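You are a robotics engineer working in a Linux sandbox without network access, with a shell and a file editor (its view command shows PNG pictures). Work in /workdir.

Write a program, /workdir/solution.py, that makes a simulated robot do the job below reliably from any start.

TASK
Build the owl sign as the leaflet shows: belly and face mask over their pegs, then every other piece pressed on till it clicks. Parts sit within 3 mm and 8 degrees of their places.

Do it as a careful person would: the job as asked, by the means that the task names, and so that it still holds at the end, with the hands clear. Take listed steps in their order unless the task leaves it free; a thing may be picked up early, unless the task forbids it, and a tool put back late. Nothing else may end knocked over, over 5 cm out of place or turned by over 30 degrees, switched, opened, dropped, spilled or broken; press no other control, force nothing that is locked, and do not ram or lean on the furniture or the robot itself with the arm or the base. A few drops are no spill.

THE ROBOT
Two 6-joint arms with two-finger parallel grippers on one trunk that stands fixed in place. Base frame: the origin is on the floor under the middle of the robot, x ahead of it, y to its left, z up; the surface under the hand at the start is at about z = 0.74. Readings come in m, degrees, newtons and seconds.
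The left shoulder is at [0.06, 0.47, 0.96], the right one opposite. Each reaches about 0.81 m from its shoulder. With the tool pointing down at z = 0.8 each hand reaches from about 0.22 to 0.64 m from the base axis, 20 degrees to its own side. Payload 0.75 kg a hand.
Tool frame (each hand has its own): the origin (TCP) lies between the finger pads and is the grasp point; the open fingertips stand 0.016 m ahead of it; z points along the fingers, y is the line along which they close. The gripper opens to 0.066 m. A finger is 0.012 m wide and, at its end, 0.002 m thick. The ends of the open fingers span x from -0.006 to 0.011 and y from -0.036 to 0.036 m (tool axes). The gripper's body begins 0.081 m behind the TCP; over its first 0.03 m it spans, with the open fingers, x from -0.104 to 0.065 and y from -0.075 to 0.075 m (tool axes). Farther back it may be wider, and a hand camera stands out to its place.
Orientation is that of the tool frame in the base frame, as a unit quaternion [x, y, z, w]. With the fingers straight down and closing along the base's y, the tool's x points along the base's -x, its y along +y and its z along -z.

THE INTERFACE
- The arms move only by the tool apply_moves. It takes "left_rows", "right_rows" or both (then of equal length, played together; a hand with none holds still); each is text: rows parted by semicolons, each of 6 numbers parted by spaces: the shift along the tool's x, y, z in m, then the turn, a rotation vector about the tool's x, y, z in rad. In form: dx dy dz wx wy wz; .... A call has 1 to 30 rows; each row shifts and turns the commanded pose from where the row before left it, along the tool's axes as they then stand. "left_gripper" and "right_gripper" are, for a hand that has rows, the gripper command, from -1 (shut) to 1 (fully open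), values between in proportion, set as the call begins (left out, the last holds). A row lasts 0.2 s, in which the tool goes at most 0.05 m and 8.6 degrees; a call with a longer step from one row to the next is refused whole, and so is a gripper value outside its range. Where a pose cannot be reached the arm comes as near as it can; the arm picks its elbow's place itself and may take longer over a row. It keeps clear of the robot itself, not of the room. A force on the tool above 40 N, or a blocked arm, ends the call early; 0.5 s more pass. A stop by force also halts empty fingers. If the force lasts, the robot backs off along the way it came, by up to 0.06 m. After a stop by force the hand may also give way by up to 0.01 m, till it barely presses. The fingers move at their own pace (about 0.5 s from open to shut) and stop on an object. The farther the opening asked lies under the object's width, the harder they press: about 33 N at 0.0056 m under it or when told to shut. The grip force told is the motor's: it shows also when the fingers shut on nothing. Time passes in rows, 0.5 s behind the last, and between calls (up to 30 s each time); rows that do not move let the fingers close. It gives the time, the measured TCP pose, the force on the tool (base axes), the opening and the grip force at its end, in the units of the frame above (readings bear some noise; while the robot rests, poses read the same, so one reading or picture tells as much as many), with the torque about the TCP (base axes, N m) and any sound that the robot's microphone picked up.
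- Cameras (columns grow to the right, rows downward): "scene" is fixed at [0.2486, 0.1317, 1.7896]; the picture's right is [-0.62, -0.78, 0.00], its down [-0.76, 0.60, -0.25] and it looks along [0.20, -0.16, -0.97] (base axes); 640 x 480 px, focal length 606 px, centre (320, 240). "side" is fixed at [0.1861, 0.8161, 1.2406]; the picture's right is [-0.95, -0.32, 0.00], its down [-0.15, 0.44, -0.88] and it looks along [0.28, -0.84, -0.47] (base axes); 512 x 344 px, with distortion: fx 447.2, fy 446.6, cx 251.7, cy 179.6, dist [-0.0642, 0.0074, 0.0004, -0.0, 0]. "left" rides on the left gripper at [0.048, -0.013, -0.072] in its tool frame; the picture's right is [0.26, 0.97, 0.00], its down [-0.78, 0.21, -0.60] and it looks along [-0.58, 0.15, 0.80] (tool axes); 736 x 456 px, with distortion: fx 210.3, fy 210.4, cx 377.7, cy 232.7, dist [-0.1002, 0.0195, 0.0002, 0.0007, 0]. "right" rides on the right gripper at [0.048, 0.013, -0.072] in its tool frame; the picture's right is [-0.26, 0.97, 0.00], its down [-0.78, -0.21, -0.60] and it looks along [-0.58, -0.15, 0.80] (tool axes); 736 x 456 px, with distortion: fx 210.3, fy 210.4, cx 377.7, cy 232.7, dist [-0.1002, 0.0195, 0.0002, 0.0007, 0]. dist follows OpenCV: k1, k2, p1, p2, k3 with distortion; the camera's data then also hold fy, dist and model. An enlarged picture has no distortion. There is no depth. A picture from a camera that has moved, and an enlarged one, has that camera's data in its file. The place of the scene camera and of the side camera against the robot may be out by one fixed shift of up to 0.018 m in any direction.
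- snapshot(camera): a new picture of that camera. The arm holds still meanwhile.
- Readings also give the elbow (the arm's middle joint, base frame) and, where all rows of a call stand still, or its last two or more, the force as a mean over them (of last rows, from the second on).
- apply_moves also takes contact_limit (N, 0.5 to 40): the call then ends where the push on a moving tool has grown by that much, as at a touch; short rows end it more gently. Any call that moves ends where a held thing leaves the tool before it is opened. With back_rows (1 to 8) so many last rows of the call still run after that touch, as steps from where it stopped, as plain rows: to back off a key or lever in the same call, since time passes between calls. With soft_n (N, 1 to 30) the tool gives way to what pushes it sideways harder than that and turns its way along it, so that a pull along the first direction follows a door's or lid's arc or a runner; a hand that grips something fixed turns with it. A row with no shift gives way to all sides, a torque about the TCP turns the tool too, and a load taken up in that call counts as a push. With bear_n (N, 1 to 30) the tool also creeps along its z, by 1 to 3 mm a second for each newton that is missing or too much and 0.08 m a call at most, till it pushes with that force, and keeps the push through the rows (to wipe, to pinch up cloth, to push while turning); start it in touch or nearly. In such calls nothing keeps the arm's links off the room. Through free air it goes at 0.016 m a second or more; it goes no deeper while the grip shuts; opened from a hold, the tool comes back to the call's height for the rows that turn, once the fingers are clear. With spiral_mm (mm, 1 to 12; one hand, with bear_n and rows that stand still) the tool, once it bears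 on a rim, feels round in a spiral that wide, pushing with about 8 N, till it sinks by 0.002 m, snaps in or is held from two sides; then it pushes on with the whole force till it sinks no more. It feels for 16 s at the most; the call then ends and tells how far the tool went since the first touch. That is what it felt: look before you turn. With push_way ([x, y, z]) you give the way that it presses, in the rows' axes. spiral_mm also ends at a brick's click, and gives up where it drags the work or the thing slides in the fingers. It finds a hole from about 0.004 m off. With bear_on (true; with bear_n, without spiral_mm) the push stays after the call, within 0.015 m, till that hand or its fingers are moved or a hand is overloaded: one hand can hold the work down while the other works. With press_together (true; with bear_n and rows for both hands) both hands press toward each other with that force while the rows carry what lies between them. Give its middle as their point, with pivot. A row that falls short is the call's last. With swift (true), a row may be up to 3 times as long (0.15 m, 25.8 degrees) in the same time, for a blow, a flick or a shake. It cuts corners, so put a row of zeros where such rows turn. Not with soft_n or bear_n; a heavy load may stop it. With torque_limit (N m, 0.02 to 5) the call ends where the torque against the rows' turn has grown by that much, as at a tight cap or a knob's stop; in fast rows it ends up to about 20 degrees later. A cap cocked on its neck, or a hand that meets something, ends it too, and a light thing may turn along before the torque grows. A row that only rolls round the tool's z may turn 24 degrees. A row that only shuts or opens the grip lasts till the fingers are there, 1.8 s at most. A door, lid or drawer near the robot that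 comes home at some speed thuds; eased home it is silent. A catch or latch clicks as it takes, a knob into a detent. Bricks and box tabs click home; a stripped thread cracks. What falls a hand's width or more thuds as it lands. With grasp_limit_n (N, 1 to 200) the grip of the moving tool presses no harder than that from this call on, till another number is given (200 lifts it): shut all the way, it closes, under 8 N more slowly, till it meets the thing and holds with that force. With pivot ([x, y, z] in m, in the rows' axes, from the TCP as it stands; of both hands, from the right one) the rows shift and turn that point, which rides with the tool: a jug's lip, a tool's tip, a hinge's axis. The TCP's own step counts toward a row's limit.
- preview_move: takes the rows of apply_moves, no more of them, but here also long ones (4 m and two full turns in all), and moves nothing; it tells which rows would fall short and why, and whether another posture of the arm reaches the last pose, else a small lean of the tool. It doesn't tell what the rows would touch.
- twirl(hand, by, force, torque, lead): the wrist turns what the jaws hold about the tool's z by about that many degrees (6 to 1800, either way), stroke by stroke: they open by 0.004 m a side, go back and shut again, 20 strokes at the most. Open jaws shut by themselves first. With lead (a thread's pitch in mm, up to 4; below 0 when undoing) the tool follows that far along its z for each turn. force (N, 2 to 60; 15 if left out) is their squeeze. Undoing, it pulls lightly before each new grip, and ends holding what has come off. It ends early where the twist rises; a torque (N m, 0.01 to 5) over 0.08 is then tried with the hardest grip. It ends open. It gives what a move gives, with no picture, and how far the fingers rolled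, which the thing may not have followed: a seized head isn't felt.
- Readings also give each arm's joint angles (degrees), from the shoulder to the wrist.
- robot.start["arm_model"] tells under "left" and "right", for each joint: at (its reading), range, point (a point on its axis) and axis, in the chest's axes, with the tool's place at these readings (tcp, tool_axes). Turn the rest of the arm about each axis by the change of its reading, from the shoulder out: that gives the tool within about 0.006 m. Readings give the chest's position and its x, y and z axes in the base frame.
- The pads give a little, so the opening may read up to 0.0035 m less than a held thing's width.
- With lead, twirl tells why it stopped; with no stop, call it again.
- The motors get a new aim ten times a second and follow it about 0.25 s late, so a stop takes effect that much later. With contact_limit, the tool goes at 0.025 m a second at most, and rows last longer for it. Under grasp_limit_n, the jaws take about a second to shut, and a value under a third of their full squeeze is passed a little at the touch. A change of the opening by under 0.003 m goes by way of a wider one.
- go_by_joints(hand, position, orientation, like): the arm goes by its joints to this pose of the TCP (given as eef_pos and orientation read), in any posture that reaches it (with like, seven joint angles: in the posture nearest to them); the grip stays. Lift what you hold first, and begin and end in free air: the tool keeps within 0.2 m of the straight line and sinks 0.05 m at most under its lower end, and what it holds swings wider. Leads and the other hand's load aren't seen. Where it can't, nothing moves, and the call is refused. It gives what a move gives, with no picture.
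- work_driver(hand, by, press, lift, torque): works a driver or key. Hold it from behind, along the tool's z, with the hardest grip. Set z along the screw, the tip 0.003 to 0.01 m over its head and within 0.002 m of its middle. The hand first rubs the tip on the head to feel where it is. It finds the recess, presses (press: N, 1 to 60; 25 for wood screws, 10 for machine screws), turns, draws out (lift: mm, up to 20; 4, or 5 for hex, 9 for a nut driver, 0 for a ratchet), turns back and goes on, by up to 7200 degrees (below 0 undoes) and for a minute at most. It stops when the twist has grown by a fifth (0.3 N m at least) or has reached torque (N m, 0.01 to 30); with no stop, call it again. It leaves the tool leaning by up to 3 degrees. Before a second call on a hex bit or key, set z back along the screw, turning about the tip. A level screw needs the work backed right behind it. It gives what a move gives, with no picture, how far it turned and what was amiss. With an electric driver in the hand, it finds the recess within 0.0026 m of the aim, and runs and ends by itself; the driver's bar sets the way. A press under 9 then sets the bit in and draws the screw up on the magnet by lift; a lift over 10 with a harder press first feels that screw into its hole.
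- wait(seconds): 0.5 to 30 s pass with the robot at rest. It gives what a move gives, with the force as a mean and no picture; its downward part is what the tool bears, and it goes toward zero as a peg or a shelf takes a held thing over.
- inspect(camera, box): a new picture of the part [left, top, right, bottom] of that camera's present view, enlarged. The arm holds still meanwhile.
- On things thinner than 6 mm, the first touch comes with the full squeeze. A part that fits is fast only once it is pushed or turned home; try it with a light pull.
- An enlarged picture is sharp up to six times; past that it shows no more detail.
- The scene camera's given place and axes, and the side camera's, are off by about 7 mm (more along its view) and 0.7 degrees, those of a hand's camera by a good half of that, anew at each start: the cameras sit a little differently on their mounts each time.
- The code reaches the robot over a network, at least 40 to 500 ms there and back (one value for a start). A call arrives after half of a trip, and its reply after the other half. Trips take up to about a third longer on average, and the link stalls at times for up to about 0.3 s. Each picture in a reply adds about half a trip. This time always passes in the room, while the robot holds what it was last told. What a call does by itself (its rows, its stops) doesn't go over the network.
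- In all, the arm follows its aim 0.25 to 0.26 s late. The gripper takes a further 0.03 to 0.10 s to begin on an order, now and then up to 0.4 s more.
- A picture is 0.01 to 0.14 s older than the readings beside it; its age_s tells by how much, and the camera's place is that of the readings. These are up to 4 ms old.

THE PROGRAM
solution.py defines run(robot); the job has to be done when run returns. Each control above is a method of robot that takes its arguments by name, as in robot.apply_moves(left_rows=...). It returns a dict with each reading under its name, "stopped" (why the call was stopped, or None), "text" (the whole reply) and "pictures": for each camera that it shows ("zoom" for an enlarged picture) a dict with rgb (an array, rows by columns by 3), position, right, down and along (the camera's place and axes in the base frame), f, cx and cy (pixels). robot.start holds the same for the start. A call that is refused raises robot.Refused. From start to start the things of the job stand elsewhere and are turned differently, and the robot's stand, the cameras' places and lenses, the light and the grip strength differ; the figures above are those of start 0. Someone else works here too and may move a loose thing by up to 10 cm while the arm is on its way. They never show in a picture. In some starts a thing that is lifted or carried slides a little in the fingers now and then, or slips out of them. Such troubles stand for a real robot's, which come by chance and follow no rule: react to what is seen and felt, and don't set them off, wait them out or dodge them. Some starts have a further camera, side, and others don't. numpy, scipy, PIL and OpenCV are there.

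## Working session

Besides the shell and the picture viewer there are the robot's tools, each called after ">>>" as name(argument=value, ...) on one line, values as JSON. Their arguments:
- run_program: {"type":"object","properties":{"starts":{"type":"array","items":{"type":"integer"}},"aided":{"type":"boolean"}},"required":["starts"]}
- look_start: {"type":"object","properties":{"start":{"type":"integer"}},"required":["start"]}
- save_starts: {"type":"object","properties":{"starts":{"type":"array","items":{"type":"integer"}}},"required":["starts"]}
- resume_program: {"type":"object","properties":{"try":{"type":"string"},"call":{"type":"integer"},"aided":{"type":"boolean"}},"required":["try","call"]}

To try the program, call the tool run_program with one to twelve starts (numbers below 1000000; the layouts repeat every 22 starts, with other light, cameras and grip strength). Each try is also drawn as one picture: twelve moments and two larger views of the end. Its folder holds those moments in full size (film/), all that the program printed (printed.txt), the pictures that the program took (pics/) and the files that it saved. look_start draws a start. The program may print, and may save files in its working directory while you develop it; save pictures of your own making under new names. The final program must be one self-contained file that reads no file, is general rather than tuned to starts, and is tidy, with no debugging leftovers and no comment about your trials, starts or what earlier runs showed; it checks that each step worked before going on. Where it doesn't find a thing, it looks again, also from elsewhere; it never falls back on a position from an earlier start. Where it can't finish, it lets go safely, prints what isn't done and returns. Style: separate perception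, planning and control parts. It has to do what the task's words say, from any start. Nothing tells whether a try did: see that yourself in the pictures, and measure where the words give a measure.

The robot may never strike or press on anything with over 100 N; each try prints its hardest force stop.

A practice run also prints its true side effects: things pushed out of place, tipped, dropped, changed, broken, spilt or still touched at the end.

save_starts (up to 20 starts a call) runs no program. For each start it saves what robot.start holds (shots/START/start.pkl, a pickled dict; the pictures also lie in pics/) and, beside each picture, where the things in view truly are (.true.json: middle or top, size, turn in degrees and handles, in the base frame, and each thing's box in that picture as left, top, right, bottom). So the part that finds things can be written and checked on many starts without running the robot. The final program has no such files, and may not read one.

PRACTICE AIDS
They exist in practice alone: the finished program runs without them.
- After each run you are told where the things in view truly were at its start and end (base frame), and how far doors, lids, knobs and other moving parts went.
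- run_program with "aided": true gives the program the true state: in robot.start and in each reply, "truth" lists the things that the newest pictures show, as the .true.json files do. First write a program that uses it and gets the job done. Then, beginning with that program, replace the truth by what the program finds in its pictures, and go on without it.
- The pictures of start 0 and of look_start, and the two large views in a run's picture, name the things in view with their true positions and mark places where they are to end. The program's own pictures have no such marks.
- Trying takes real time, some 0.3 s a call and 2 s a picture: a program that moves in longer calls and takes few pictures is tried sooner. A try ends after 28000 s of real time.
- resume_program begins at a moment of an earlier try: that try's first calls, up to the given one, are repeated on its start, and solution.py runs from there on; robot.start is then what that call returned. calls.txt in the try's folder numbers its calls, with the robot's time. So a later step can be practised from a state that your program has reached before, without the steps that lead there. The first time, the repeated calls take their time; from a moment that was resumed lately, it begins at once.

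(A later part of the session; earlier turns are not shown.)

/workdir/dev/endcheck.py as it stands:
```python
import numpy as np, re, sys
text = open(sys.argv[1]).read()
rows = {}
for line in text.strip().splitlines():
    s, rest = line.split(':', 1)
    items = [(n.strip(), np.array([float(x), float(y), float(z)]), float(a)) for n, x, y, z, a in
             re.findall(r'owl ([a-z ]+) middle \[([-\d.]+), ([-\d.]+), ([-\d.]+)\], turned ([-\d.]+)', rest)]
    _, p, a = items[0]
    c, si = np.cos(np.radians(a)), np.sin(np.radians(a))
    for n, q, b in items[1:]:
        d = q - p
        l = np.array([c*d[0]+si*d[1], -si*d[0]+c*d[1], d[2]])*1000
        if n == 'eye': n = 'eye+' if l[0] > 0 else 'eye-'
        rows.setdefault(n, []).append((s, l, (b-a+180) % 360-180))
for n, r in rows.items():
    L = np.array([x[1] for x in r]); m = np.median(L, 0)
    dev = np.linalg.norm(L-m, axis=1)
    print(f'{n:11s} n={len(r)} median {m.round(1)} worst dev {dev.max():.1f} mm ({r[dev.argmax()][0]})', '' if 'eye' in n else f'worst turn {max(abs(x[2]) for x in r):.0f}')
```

```bash
cd /workdir && sed -n 1,345p src/g_planner.py
```

```text
# ----------------------------------------------------------------------------
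# Planning: grasps, places to put a piece down, pressing poses and paths
# ----------------------------------------------------------------------------

def skewed(grips, skews):
    """The grips, and the same turned to either side; closing fingers turn the piece back into line."""
    return grips + [(point, angle + side * skew, cost + 1 + (skew / 15) ** 2)
                    for point, angle, cost in grips for skew in skews for side in (-1, 1)]


# For each kind: where the fingertips may go in mm, the direction of closing in degrees, and a cost.
GRIPS = {
    BELLY: [((0, 0), angle, (angle / 14) ** 2) for angle in range(-24, 25, 8)],
    MASK: [((29 * side, 0), 90 + side * angle, ((angle - 20) / 20) ** 2)
           for side in (-1, 1) for angle in range(4, 41, 6)],
    RIGHT_WING: skewed([((-0.5, y), 0, cost) for y, cost in ((1, 6), (5, 0.5), (8, 0))], (12, 24)),
    LEFT_WING: skewed([((0.5, y), 0, cost) for y, cost in ((1, 6), (5, 0.5), (8, 0))], (12, 24)),
    BEAK: [((-0.9 * side, 3.2), -25.6 * side, 0) for side in (-1, 1)] + [((0, 7.2), 0, 0.4), ((0, 0), 90, 1.0)],
    EYE: [((0, 0), angle, 0) for angle in range(0, 180, 15)],
    MOON: [((5.9, -1.7), 163.7 + angle, (angle / 14) ** 2) for angle in range(-24, 25, 12)]
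    + [((0, 0), 73.7 + angle, 0.3 + (angle / 18) ** 2) for angle in range(-24, 25, 8)],
    BRANCH: skewed([((x, 0), 90, (x / 55) ** 2) for x in (-62, -45, -30, -15, 0, 15, 30, 40)], (12, 24, 36, 48)),
}
LEANS, GRASP_LEANS = np.radians(np.arange(-40, 51, 5)), np.radians(np.arange(-45, 61, 5))
FINGER_ROOM = 5 * MM
TRAVEL_ROOM = 20 * MM
LOOK_HEIGHT = 45 * MM
REGRASP_COST, NUDGE_COST = 3.0, 18.0


def tool_at(tip, axes):
    """The tool's pose with the middle of its fingertips at this point."""
    return make_pose(tip - axes @ TIP, axes)


class Grasps:
    """All ways to hold a kind of piece: the tool's pose in the piece's frame, the width to span and a cost.

    A piece that is upside down is held at a steep lean, from which the wrist can turn it far enough.
    """

    def __init__(self, kind):
        grips, leans, depths = GRIPS[kind.front], GRASP_LEANS, (8 * MM, 6.5 * MM) if kind is BELLY else (8 * MM,)
        if kind.is_back:
            grips, leans = [((-x, y), -angle, cost) for (x, y), angle, cost in grips], leans[np.abs(leans) > 0.6]
        grasps = [self.grasp(kind, *grip, heading, lean, depth)
                  for grip, heading, lean, depth in itertools.product(grips, (0, np.pi), leans, depths)]
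        usable = [grasp for grasp in grasps if grasp[1] < FULL_OPENING - 8 * MM]
        self.poses, self.widths, self.costs = map(np.array, zip(*usable))

    @staticmethod
    def grasp(kind, point, angle, cost, heading, lean, depth):
        """Leaning fingers grip near their tips' low corner, and their low edges cross the piece's rim behind it."""
        frame, axes = flat_pose(*np.multiply(point, MM), 0, np.radians(angle - 90)), tool_axes(heading, lean)
        downhill = np.copysign(1, lean) * axes[:, 0]
        tip = -downhill * min(abs(lean), 0.6) * 5 * MM
        tip[2] = TIP_HALF_WIDTH * abs(downhill[2]) - depth
        ring = apply(inverse(frame), kind.felt_ring)
        along = (ring[:, 0] - tip[0]) * np.sign(downhill[0])
        gripped = ring[np.abs(along) < TIP_HALF_WIDTH, 1]
        passed = ring[(along > -TIP_HALF_WIDTH) & (along < TIP_HALF_WIDTH + 0.8 * depth * np.tan(abs(lean) + 0.3)), 1]
        tip[1] = (passed.max() + passed.min()) / 2
        cost += 0.5 * (lean / 0.5) ** 2 + (np.ptp(passed) - np.ptp(gripped)) / (3 * MM) + (8 * MM - depth) / (3 * MM)
        return frame @ tool_at(tip, axes), np.ptp(passed), cost


GRASPS = {kind: Grasps(kind) for kind in KINDS}


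def way_out(poses):
    """The most upward direction that keeps a piece midway between the fingers."""
    closing = poses[..., :3, 1]
    return unit(UP - closing[..., 2:] * closing)


def opening_for(width):
    return np.minimum(width + 2 * FINGER_ROOM, FULL_OPENING)


def release_height(kind):
    """How far over its seat a piece may be let go."""
    return 2 * MM if kind.clicks else 5 * MM


class Pick:
    """A planned grasp: which arm, the tool's pose, the width it closes on, and the cost of the whole step."""

    def __init__(self, cost=np.inf, arm=None, pose=None, width=0.0):
        self.cost, self.arm, self.pose, self.width = cost, arm, pose, width


class Push:
    """A planned push: which arm, the tool's poses, and the cost."""

    def __init__(self, cost=np.inf, arm=None, poses=()):
        self.cost, self.arm, self.poses = cost, arm, poses


class Planner:
    """Chooses how to bring one piece to its place, given the table as it is."""

    def __init__(self, world, arms, piece, place):
        self.world, self.arms, self.piece, self.kind = world, arms, piece, piece.kind
        yaws = np.arange(24) * np.pi / 12 if self.kind is EYE else [0.0]
        self.places = np.array([place @ flat_pose(0, 0, 0, yaw) for yaw in yaws])
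        self.relief = world.relief(without=piece)
        self.near, self.far = self.relief.widened(2 * MM), self.relief.widened(8 * MM)
        self.grasps = GRASPS[self.kind]

    def hand_cost(self, arm, poses):
        """The cost of the arm's posture and of the room left under the hand."""
        cost = arm.strain(poses)
        usable = np.isfinite(cost)
        hand = apply_each(poses[usable], HAND_POINTS)
        room = np.minimum(self.far.clearance(hand), self.world.leaflet_gap(hand) - 5 * MM)
        cost[usable] = (np.maximum(cost[usable], arm.strain(shifted(poses[usable], LOOK_HEIGHT * UP)))
                        + np.where(room > 2 * MM, (np.maximum(0.02 - room, 0) / 0.01) ** 2, np.inf))
        return cost

    @staticmethod
    def sight_cost(arm, poses, normal):
        slant = angle_between(poses[..., :3, :3] @ (arm.mount[:3, 3] - TIP), normal)
        return (np.maximum(slant - 0.6, 0) / 0.5) ** 2 + 30 * np.maximum(slant - 1.2, 0)

    def placing_cost(self, arm, grasps, widths):
        """The cost of putting the piece on, for each of its equal places and each grasp."""
        poses = shifted((self.world.plaque @ self.places)[:, None] @ grasps, release_height(self.kind) * UP)
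        cost = self.hand_cost(arm, poses) + 1.5 * max(1, 0.03 / self.kind.radius) * self.sight_cost(arm, poses, UP)
        cost += np.inf if self.kind.is_back else 0
        usable = np.isfinite(cost)
        fingers = apply_each(poses[usable], finger_points(np.broadcast_to(widths, cost.shape)[usable] + 3 * MM))
        dip, close = (np.maximum(-relief.clearance(fingers), 0) / MM for relief in (self.relief, self.near))
        cost[usable] += np.where(dip < 3, dip + 0.15 * close, np.inf)
        return cost

    def height_error(self, lying):
        """How much higher the arm sees things near the piece than they are known to be."""
        return np.clip(self.relief.gap_under(self.kind, lying), -2 * MM, 5 * MM)

    def picking(self, arm, lying):
        """For each grasp, the tool's best pose at the piece when it lies like this, and its cost.

        To keep the fingers off what is beside the piece, one may be higher than the other, or nearer to it. Where
        that leaves them little hold, they may graze it.
        """
        grasps, normal = self.grasps, lying[:3, 2]
        fingers, least = finger_points(opening_for(grasps.widths)), 1.5 * MM + self.height_error(lying)
        best_cost, best_poses = np.full(len(grasps.costs), np.inf), lying @ grasps.poses
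        for step in (0, -4 * MM, 4 * MM):
            poses = lying @ grasps.poses
            rolls = np.cross(poses[:, :3, 1], normal) * np.arcsin(step / grasps.widths)[:, None]
            poses = shifted(turned_about(poses, rolls, apply_each(poses, TIP[None])[:, 0]), abs(step) / 2 * normal)
            closing, back = poses[:, :3, 1], way_out(poses)
            for aside in (0, -2.5 * MM, 2.5 * MM):
                moved = shifted(poses, aside * closing)
                rise = np.maximum(least - self.near.clearance(apply_each(moved, fingers)), 0) / back[:, 2]
                lost = (rise + abs(step) + np.maximum(aside * closing[:, 2], 0)) / MM
                moved = shifted(moved, np.maximum(rise - np.clip(lost - 2, 0, 2) * MM, 0)[:, None] * back)
                cost = np.where(lost < 5.5, lost ** 2 / 6, np.inf) + grasps.costs + abs(aside) / (2 * MM)
                hopeful = cost < best_cost
                cost[hopeful] += (self.hand_cost(arm, moved[hopeful])
                                  + 0.3 * self.sight_cost(arm, moved[hopeful], normal))
                better = cost < best_cost
                best_cost[better], best_poses[better] = cost[better], moved[better]
        for failed in self.world.failed_grasps[self.kind]:
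            best_cost += 3 * np.exp(-(angle_between(grasps.poses[:, :3, 1], failed[:3, 1]) / 0.2) ** 2
                                    - (angle_between(grasps.poses[:, :3, 2], failed[:3, 2]) / 0.3) ** 2)
        return best_poses, best_cost

    def crowded(self):
        """The relief with the piece itself in it."""
        return self.world.relief().widened(3 * MM)

    def onward_costs(self):
        return {arm: self.placing_cost(arm, self.grasps.poses, self.grasps.widths).min(0) for arm in self.arms}

    def rests(self):
        """Free, flat places for the piece to lie, and the cost of going on from each."""
        grid = np.stack(np.meshgrid(np.arange(0.27, 0.64, 0.03), np.arange(-0.42, 0.43, 0.04)), -1).reshape(-1, 2)
        spots = with_z(grid, self.relief.at(grid) + THICKNESS)
        spots = spots[spots[:, 2] < self.world.board[2, 3] + THICKNESS + MM]
        turns = np.array([flat_pose(0, 0, 0, yaw) @ make_pose(-self.kind.middle) for yaw in np.arange(12) * np.pi / 6])
        poses = np.concatenate([shifted(turns, spot) for spot in spots])
        ring = self.kind.ring[::3]
        around = np.vstack([ring + margin * unit(with_z(slope(self.kind.shape, ring[:, :2] / MM), 0.0))
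                            for margin in (-8 * MM, 0, 8 * MM, 16 * MM, 24 * MM)])
        heights = self.relief.at(apply_each(poses, around)) - poses[:, None, 2, 3] + THICKNESS
        poses = poses[(heights.max(1) < MM) & (heights[:, :3 * len(ring)].min(1) > -MM)]
        cost = np.full(len(poses), 0.0 if self.kind.is_back else 5 * REGRASP_COST)
        for arm, onward in self.onward_costs.items():
            total = onward + self.grasps.costs
            for index in np.argsort(total)[:8]:
                cost = np.minimum(cost, total[index] + self.hand_cost(arm, poses @ self.grasps.poses[index]))
        return poses, cost + 2 * (norm(poses[:, :2, 3] - self.piece.pose[:2, 3])
                                  + norm(poses[:, :2, 3] - self.world.plaque[:2, 3]))

    def settings(self, grasp):
        """Ways to set down the piece when it is held like this: a cost, and the tool's pose against the lying piece.

        Held at too steep a lean for lying flat, it is set down on its far end. If it is upside down, it is stood on
        that end, and tipped on as far as can be, so that it falls on its back.
        """
        lean, closing = np.arcsin(-grasp[2, 0]), grasp[:3, 1]
        if not self.kind.is_back:
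            yield 0, turned_about(grasp, (lean - np.clip(lean, LEANS[1], LEANS[-2])) * closing, apply(grasp, TIP))
            return
        for cost, angle in enumerate(np.radians(np.arange(110, 84, -5))):
            tipped = turned_about(np.eye(4), np.copysign(angle, lean) * closing, self.kind.middle)
            yield cost, shifted(tipped @ grasp, -(THICKNESS + self.kind.solid(tipped)[..., 2].min()) * UP)

    def best_rest(self, arm, grasp):
        """The cost from the best place to lay the piece down when it is held like this, and the tool's pose there."""
        (poses, onward), options = self.rests, [(np.inf, None)]
        for extra, setting in self.settings(grasp) if len(poses) else ():
            cost = extra + onward + self.hand_cost(arm, poses @ setting)
            options.append((cost.min(), poses[np.argmin(cost)] @ setting))
        return min(options, key=lambda option: option[0])

    def pick(self, favourite=None):
        """The best grasp, for bringing the piece straight to its place or by way of a rest."""
        options, best = [], Pick()
        for arm in self.arms:
            poses, cost = self.picking(arm, self.piece.pose)
            if favourite is not None:
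                turning = angle_between(poses[:, :3, 0], favourite.pose[:3, 0])
                cost += np.minimum(2 * turning, 1.5) if arm is favourite.arm else 3
            options.append((arm, poses, cost))
            total = cost + self.onward_costs[arm]
            index = np.argmin(total)
            if total[index] < best.cost:
                best = Pick(total[index], arm, poses[index], self.grasps.widths[index])
        for arm, poses, cost in options:
            for index in np.argsort(cost)[:10]:
                if cost[index] + REGRASP_COST < best.cost:
                    total = cost[index] + REGRASP_COST + self.best_rest(arm, self.grasps.poses[index])[0]
                    if total < best.cost:
                        best = Pick(total, arm, poses[index], self.grasps.widths[index])
        return best

    def pushes(self, track, outward, depths):
        """For each point of a track that begins on the piece's rim, the best push with the shut fingers up to there.

        The fingers start just clear of the piece, and reach down its wall by one of these depths.
        """
        tools = tools_at(track[0], LEANS)
        tools, depths = np.tile(tools, (len(depths), 1, 1)), np.repeat(depths, len(tools))
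        fingers = apply_each(tools, FINGER_POINTS) - track[0]
        drops = fingers[..., 2].min(1) + depths
        gaps = np.max(np.where(fingers[..., 2] < drops[:, None] + 3 * MM, -fingers @ outward, 0), 1)
        paths = np.array([shifted(tools, point - track[0] + np.outer(gaps, outward) - np.outer(drops, UP))
                          for point in (track[0] + 5 * MM * outward, *track[1:])])
        fingers = apply_each(paths, FINGER_POINTS)
        is_clear = ((self.near.clearance(fingers) > self.height_error(self.piece.pose) + MM)
                    & (self.world.leaflet_gap(fingers) > 5 * MM) & (self.crowded.clearance(fingers[0]) > 0))
        cost = np.where(is_clear, (gaps / 0.012) ** 2 + (depths.max() - depths) / MM, np.inf)
        cost = np.maximum.accumulate([cost + self.hand_cost(arm, paths) for arm in self.arms], 1)
        for count in range(2, len(track)):
            arm, index = np.unravel_index(np.argmin(cost[:, count]), cost[:, count].shape)
            if np.isfinite(cost[arm, count, index]):
                yield Push(0.3 * cost[arm, count, index], self.arms[arm], paths[:count + 1, index])

    def slides(self):
        """For points round the piece's rim: the point, the way out from it, how sharply the rim bends there, and the
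        poses through which a push there takes the piece."""
        kind, start = self.kind, levelled(self.piece.pose)
        spread = np.mean(norm(kind.model.inner_points[0] - kind.middle))
        normals = unit(with_z(slope(kind.shape, kind.ring[:, :2] / MM), 0.0))
        bends = np.max([angle_between(normals, np.roll(normals, step, 0)) for step in range(-3, 4)], 0)
        for index in range(0, len(normals), 1 + len(normals) // 30):
            point, inward, lever = kind.ring[index], -normals[index], kind.ring[index] - kind.middle
            spin = np.cross(lever, inward) / spread ** 2
            step = nudged(make_pose(kind.middle), np.r_[inward, spin] * 0.01 / norm(inward + np.cross(spin, lever)))
            steps = [np.linalg.matrix_power(step @ make_pose(-kind.middle), count) for count in range(7)]
            yield point, -start[:3, :3] @ inward, bends[index], start @ np.array(steps)

    def lying_cost(self, pose):
        """The cost of grasping the piece once it has dropped from this level pose onto what is under it.

        Where there is no grasp, it is the lower the nearer the piece is, and the better it is turned for one.
        """
        ground = self.relief.at(apply(pose, self.kind.ring)).max()
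        pose = shifted(pose, (ground + THICKNESS - pose[2, 3]) * UP)
        tips_over = self.relief.at(apply(pose, (self.kind.ring + self.kind.middle) / 2)).min() < ground - MM
        reach = min((pose[:3, 3] - arm.chain.shoulder for arm in self.arms), key=norm)
        crossness = np.min(np.abs((pose @ self.grasps.poses)[:, :3, 1] @ unit(reach)) + 0.1 * self.grasps.costs)
        return 8 * tips_over + min(100 * norm(reach) + 30 * crossness,
                                   *(self.picking(arm, pose)[1].min() for arm in self.arms))

    def nudge(self):
        """The best push for leaving the piece where it is easier to grasp."""
        best = Push()
        for point, outward, bend, lyings in self.slides():
            track, rings = apply_each(lyings, point[None])[:, 0], apply_each(lyings, self.kind.ring)
            ground = self.relief.at(rings).max(1)
            gaps = self.world.leaflet_gap(rings)
            is_free = np.cumprod((ground < ground[0] + MM) & (gaps > min(8 * MM, gaps[0] - MM))) > 0
            track += apply(self.piece.pose, point) - track[0]
            for push in self.pushes(track[:max(is_free.sum(), 1)], outward, (7 * MM, 4 * MM)):
                push.cost += 0.2 * len(push.poses) + (bend / 0.45) ** 4 + self.lying_cost(lyings[len(push.poses) - 1])
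                push.cost += 100 * sum(norm((push.poses[0] - tried)[:3, 3]) < 0.012 for tried in self.world.pushes)
                best = min(best, push, key=lambda option: option.cost)
        return best

    def topple(self):
        """The push that lays a piece that stands on its side on its back."""
        ring, outward = apply(self.piece.pose, self.kind.ring), unit(self.piece.pose[:3, 2] * (1, 1, 0))
        top = max(ring[np.abs((ring - self.piece.middle) @ np.cross(outward, UP)) < 8 * MM], key=lambda point: point[2])
        height = top[2] - ring[:, 2].min()
        track = top - np.outer(np.linspace(0, 1.4 * height, 6), outward)
        return [Push(), *self.pushes(track, outward, [0.35 * height])][-1]


def tools_at(point, leans):
    """Poses with the fingertips at the point, for all headings and these leans."""
    headings, leans = np.meshgrid(np.arange(24) * np.pi / 12, leans)
    return tool_at(point, tool_axes(headings.ravel(), leans.ravel()))


def calibration_poses(world, arm, count):
    """Poses that view the plaque with the wrist in very different postures."""
    poses = tools_at(world.plaque[:3, 3], np.radians(np.arange(-30, 31, 10)))
    poses = shifted(poses, -0.095 * poses[:, :3, 2])
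    poses = np.concatenate([shifted(poses, step * unit(arm.chain.shoulder - poses[0, :3, 3]) * (1, 1, 0))
                            for step in (0, 0.04, 0.08)])
    eyes = (poses @ arm.mount)[:, :3, 3] - world.plaque[:3, 3]
    cost = arm.strain(poses) + 3 * angle_between(eyes, UP) ** 2 + 20 * np.maximum(0.12 - eyes[:, 2], 0)
    cost += np.repeat([0, 0.4, 1.0], len(poses) // 3)
    cost[world.leaflet_gap(apply_each(poses, HAND_POINTS)) < 0.04] = np.inf
    wrists = arm.calibration.joints(poses)[:, 3:] * (1.5, 2.5, 1)
    chosen = [np.argmin(cost)]
    while len(chosen) < count:
        novelty = norm(wrists[:, None] - wrists[chosen]).min(1)
        chosen.append(np.argmin(cost - 3 * novelty))
    return poses[sorted(chosen, key=lambda index: abs(wrists[index, 2] - wrists[chosen[0], 2]))]


def within_reach(arms, point):
    """The point, or if it is far out, one on the way to it from the nearer shoulder."""
    way = min(((point - arm.chain.shoulder) * (1, 1, 0) for arm in arms), key=norm)
    return point - unit(way) * max(norm(way) - 0.69, 0)
```

>>> run_program(starts=[3339], aided=false)

```text
start 3339: the program ran to its end; ended at 760 s after 437 calls; force stops 0; side effects: none; picture: runs/053_start3339/film.png
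truly, at the start (base frame, m): owl plaque middle [0.416, -0.009, 0.764], turned 170.0 degrees; owl belly middle [0.61, 0.002, 0.754], turned 32.0 degrees; owl face mask middle [0.609, 0.139, 0.754], turned 77.0 degrees; owl branch middle [0.539, -0.313, 0.754], turned 83.0 degrees; owl right wing middle [0.287, -0.295, 0.745], turned 10.0 degrees; owl left wing middle [0.393, 0.239, 0.754], turned 109.0 degrees; owl beak middle [0.343, -0.317, 0.752], turned 169.0 degrees; owl eye middle [0.443, -0.169, 0.754], turned -83.0 degrees; owl eye middle [0.586, -0.164, 0.754], turned -31.0 degrees; owl moon middle [0.481, 0.319, 0.754], turned -70.0 degrees; beige work board middle [0.494, 0.002, 0.744], turned -92.0 degrees
truly, at the end (base frame, m): owl plaque middle [0.422, -0.008, 0.764], turned 170.0 degrees; owl belly middle [0.428, 0.028, 0.767], turned 170.0 degrees; owl face mask middle [0.415, -0.047, 0.767], turned 169.0 degrees; owl branch middle [0.437, 0.075, 0.767], turned 169.0 degrees; owl right wing middle [0.391, 0.026, 0.777], turned 170.0 degrees; owl left wing middle [0.462, 0.012, 0.777], turned 169.0 degrees; owl beak middle [0.418, -0.029, 0.777], turned 170.0 degrees; owl eye middle [0.442, -0.058, 0.777], turned 40.0 degrees; owl eye middle [0.385, -0.048, 0.777], turned -4.0 degrees; owl moon middle [0.323, -0.069, 0.764], turned 170.0 degrees
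The owl sign is built.
```

```bash
cd /workdir && echo "3339: owl plaque middle [0.422, -0.008, 0.764], turned 170.0 degrees; owl belly middle [0.428, 0.028, 0.767], turned 170.0 degrees; owl face mask middle [0.415, -0.047, 0.767], turned 169.0 degrees; owl branch middle [0.437, 0.075, 0.767], turned 169.0 degrees; owl right wing middle [0.391, 0.026, 0.777], turned 170.0 degrees; owl left wing middle [0.462, 0.012, 0.777], turned 169.0 degrees; owl beak middle [0.418, -0.029, 0.777], turned 170.0 degrees; owl eye middle [0.442, -0.058, 0.777], turned 40.0 degrees; owl eye middle [0.385, -0.048, 0.777], turned -4.0 degrees; owl moon middle [0.323, -0.069, 0.764], turned 170.0 degrees" >> dev/end051.txt; python3 dev/endcheck.py dev/end051.txt; cmp solution.py dev/solution_050.py && cmp solution.py runs/053_start3339/solution.py && echo "final file = validated file"; grep -c "dev hooks\|pickle\|truth" solution.py
```

```text
belly       n=23 median [ -0. -36.   3.] worst dev 1.2 mm (3315) worst turn 1
face mask   n=23 median [ 0.  39.6  3. ] worst dev 1.2 mm (3320) worst turn 1
branch      n=23 median [ -0. -84.   3.] worst dev 1.4 mm (3313) worst turn 1
right wing  n=23 median [ 36. -27.  13.] worst dev 1.2 mm (3339) worst turn 1
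left wing   n=23 median [-36.  -27.2  13. ] worst dev 1.0 mm (3316) worst turn 1
beak        n=23 median [ 0.  21.1 13. ] worst dev 1.1 mm (3303) worst turn 2
eye+        n=23 median [29. 46. 13.] worst dev 1.4 mm (3302) 
eye-        n=23 median [-29.   45.8  13. ] worst dev 1.1 mm (3317) 
moon        n=23 median [85.8 78.   0. ] worst dev 1.6 mm (3319) worst turn 4
final file = validated file
0
```

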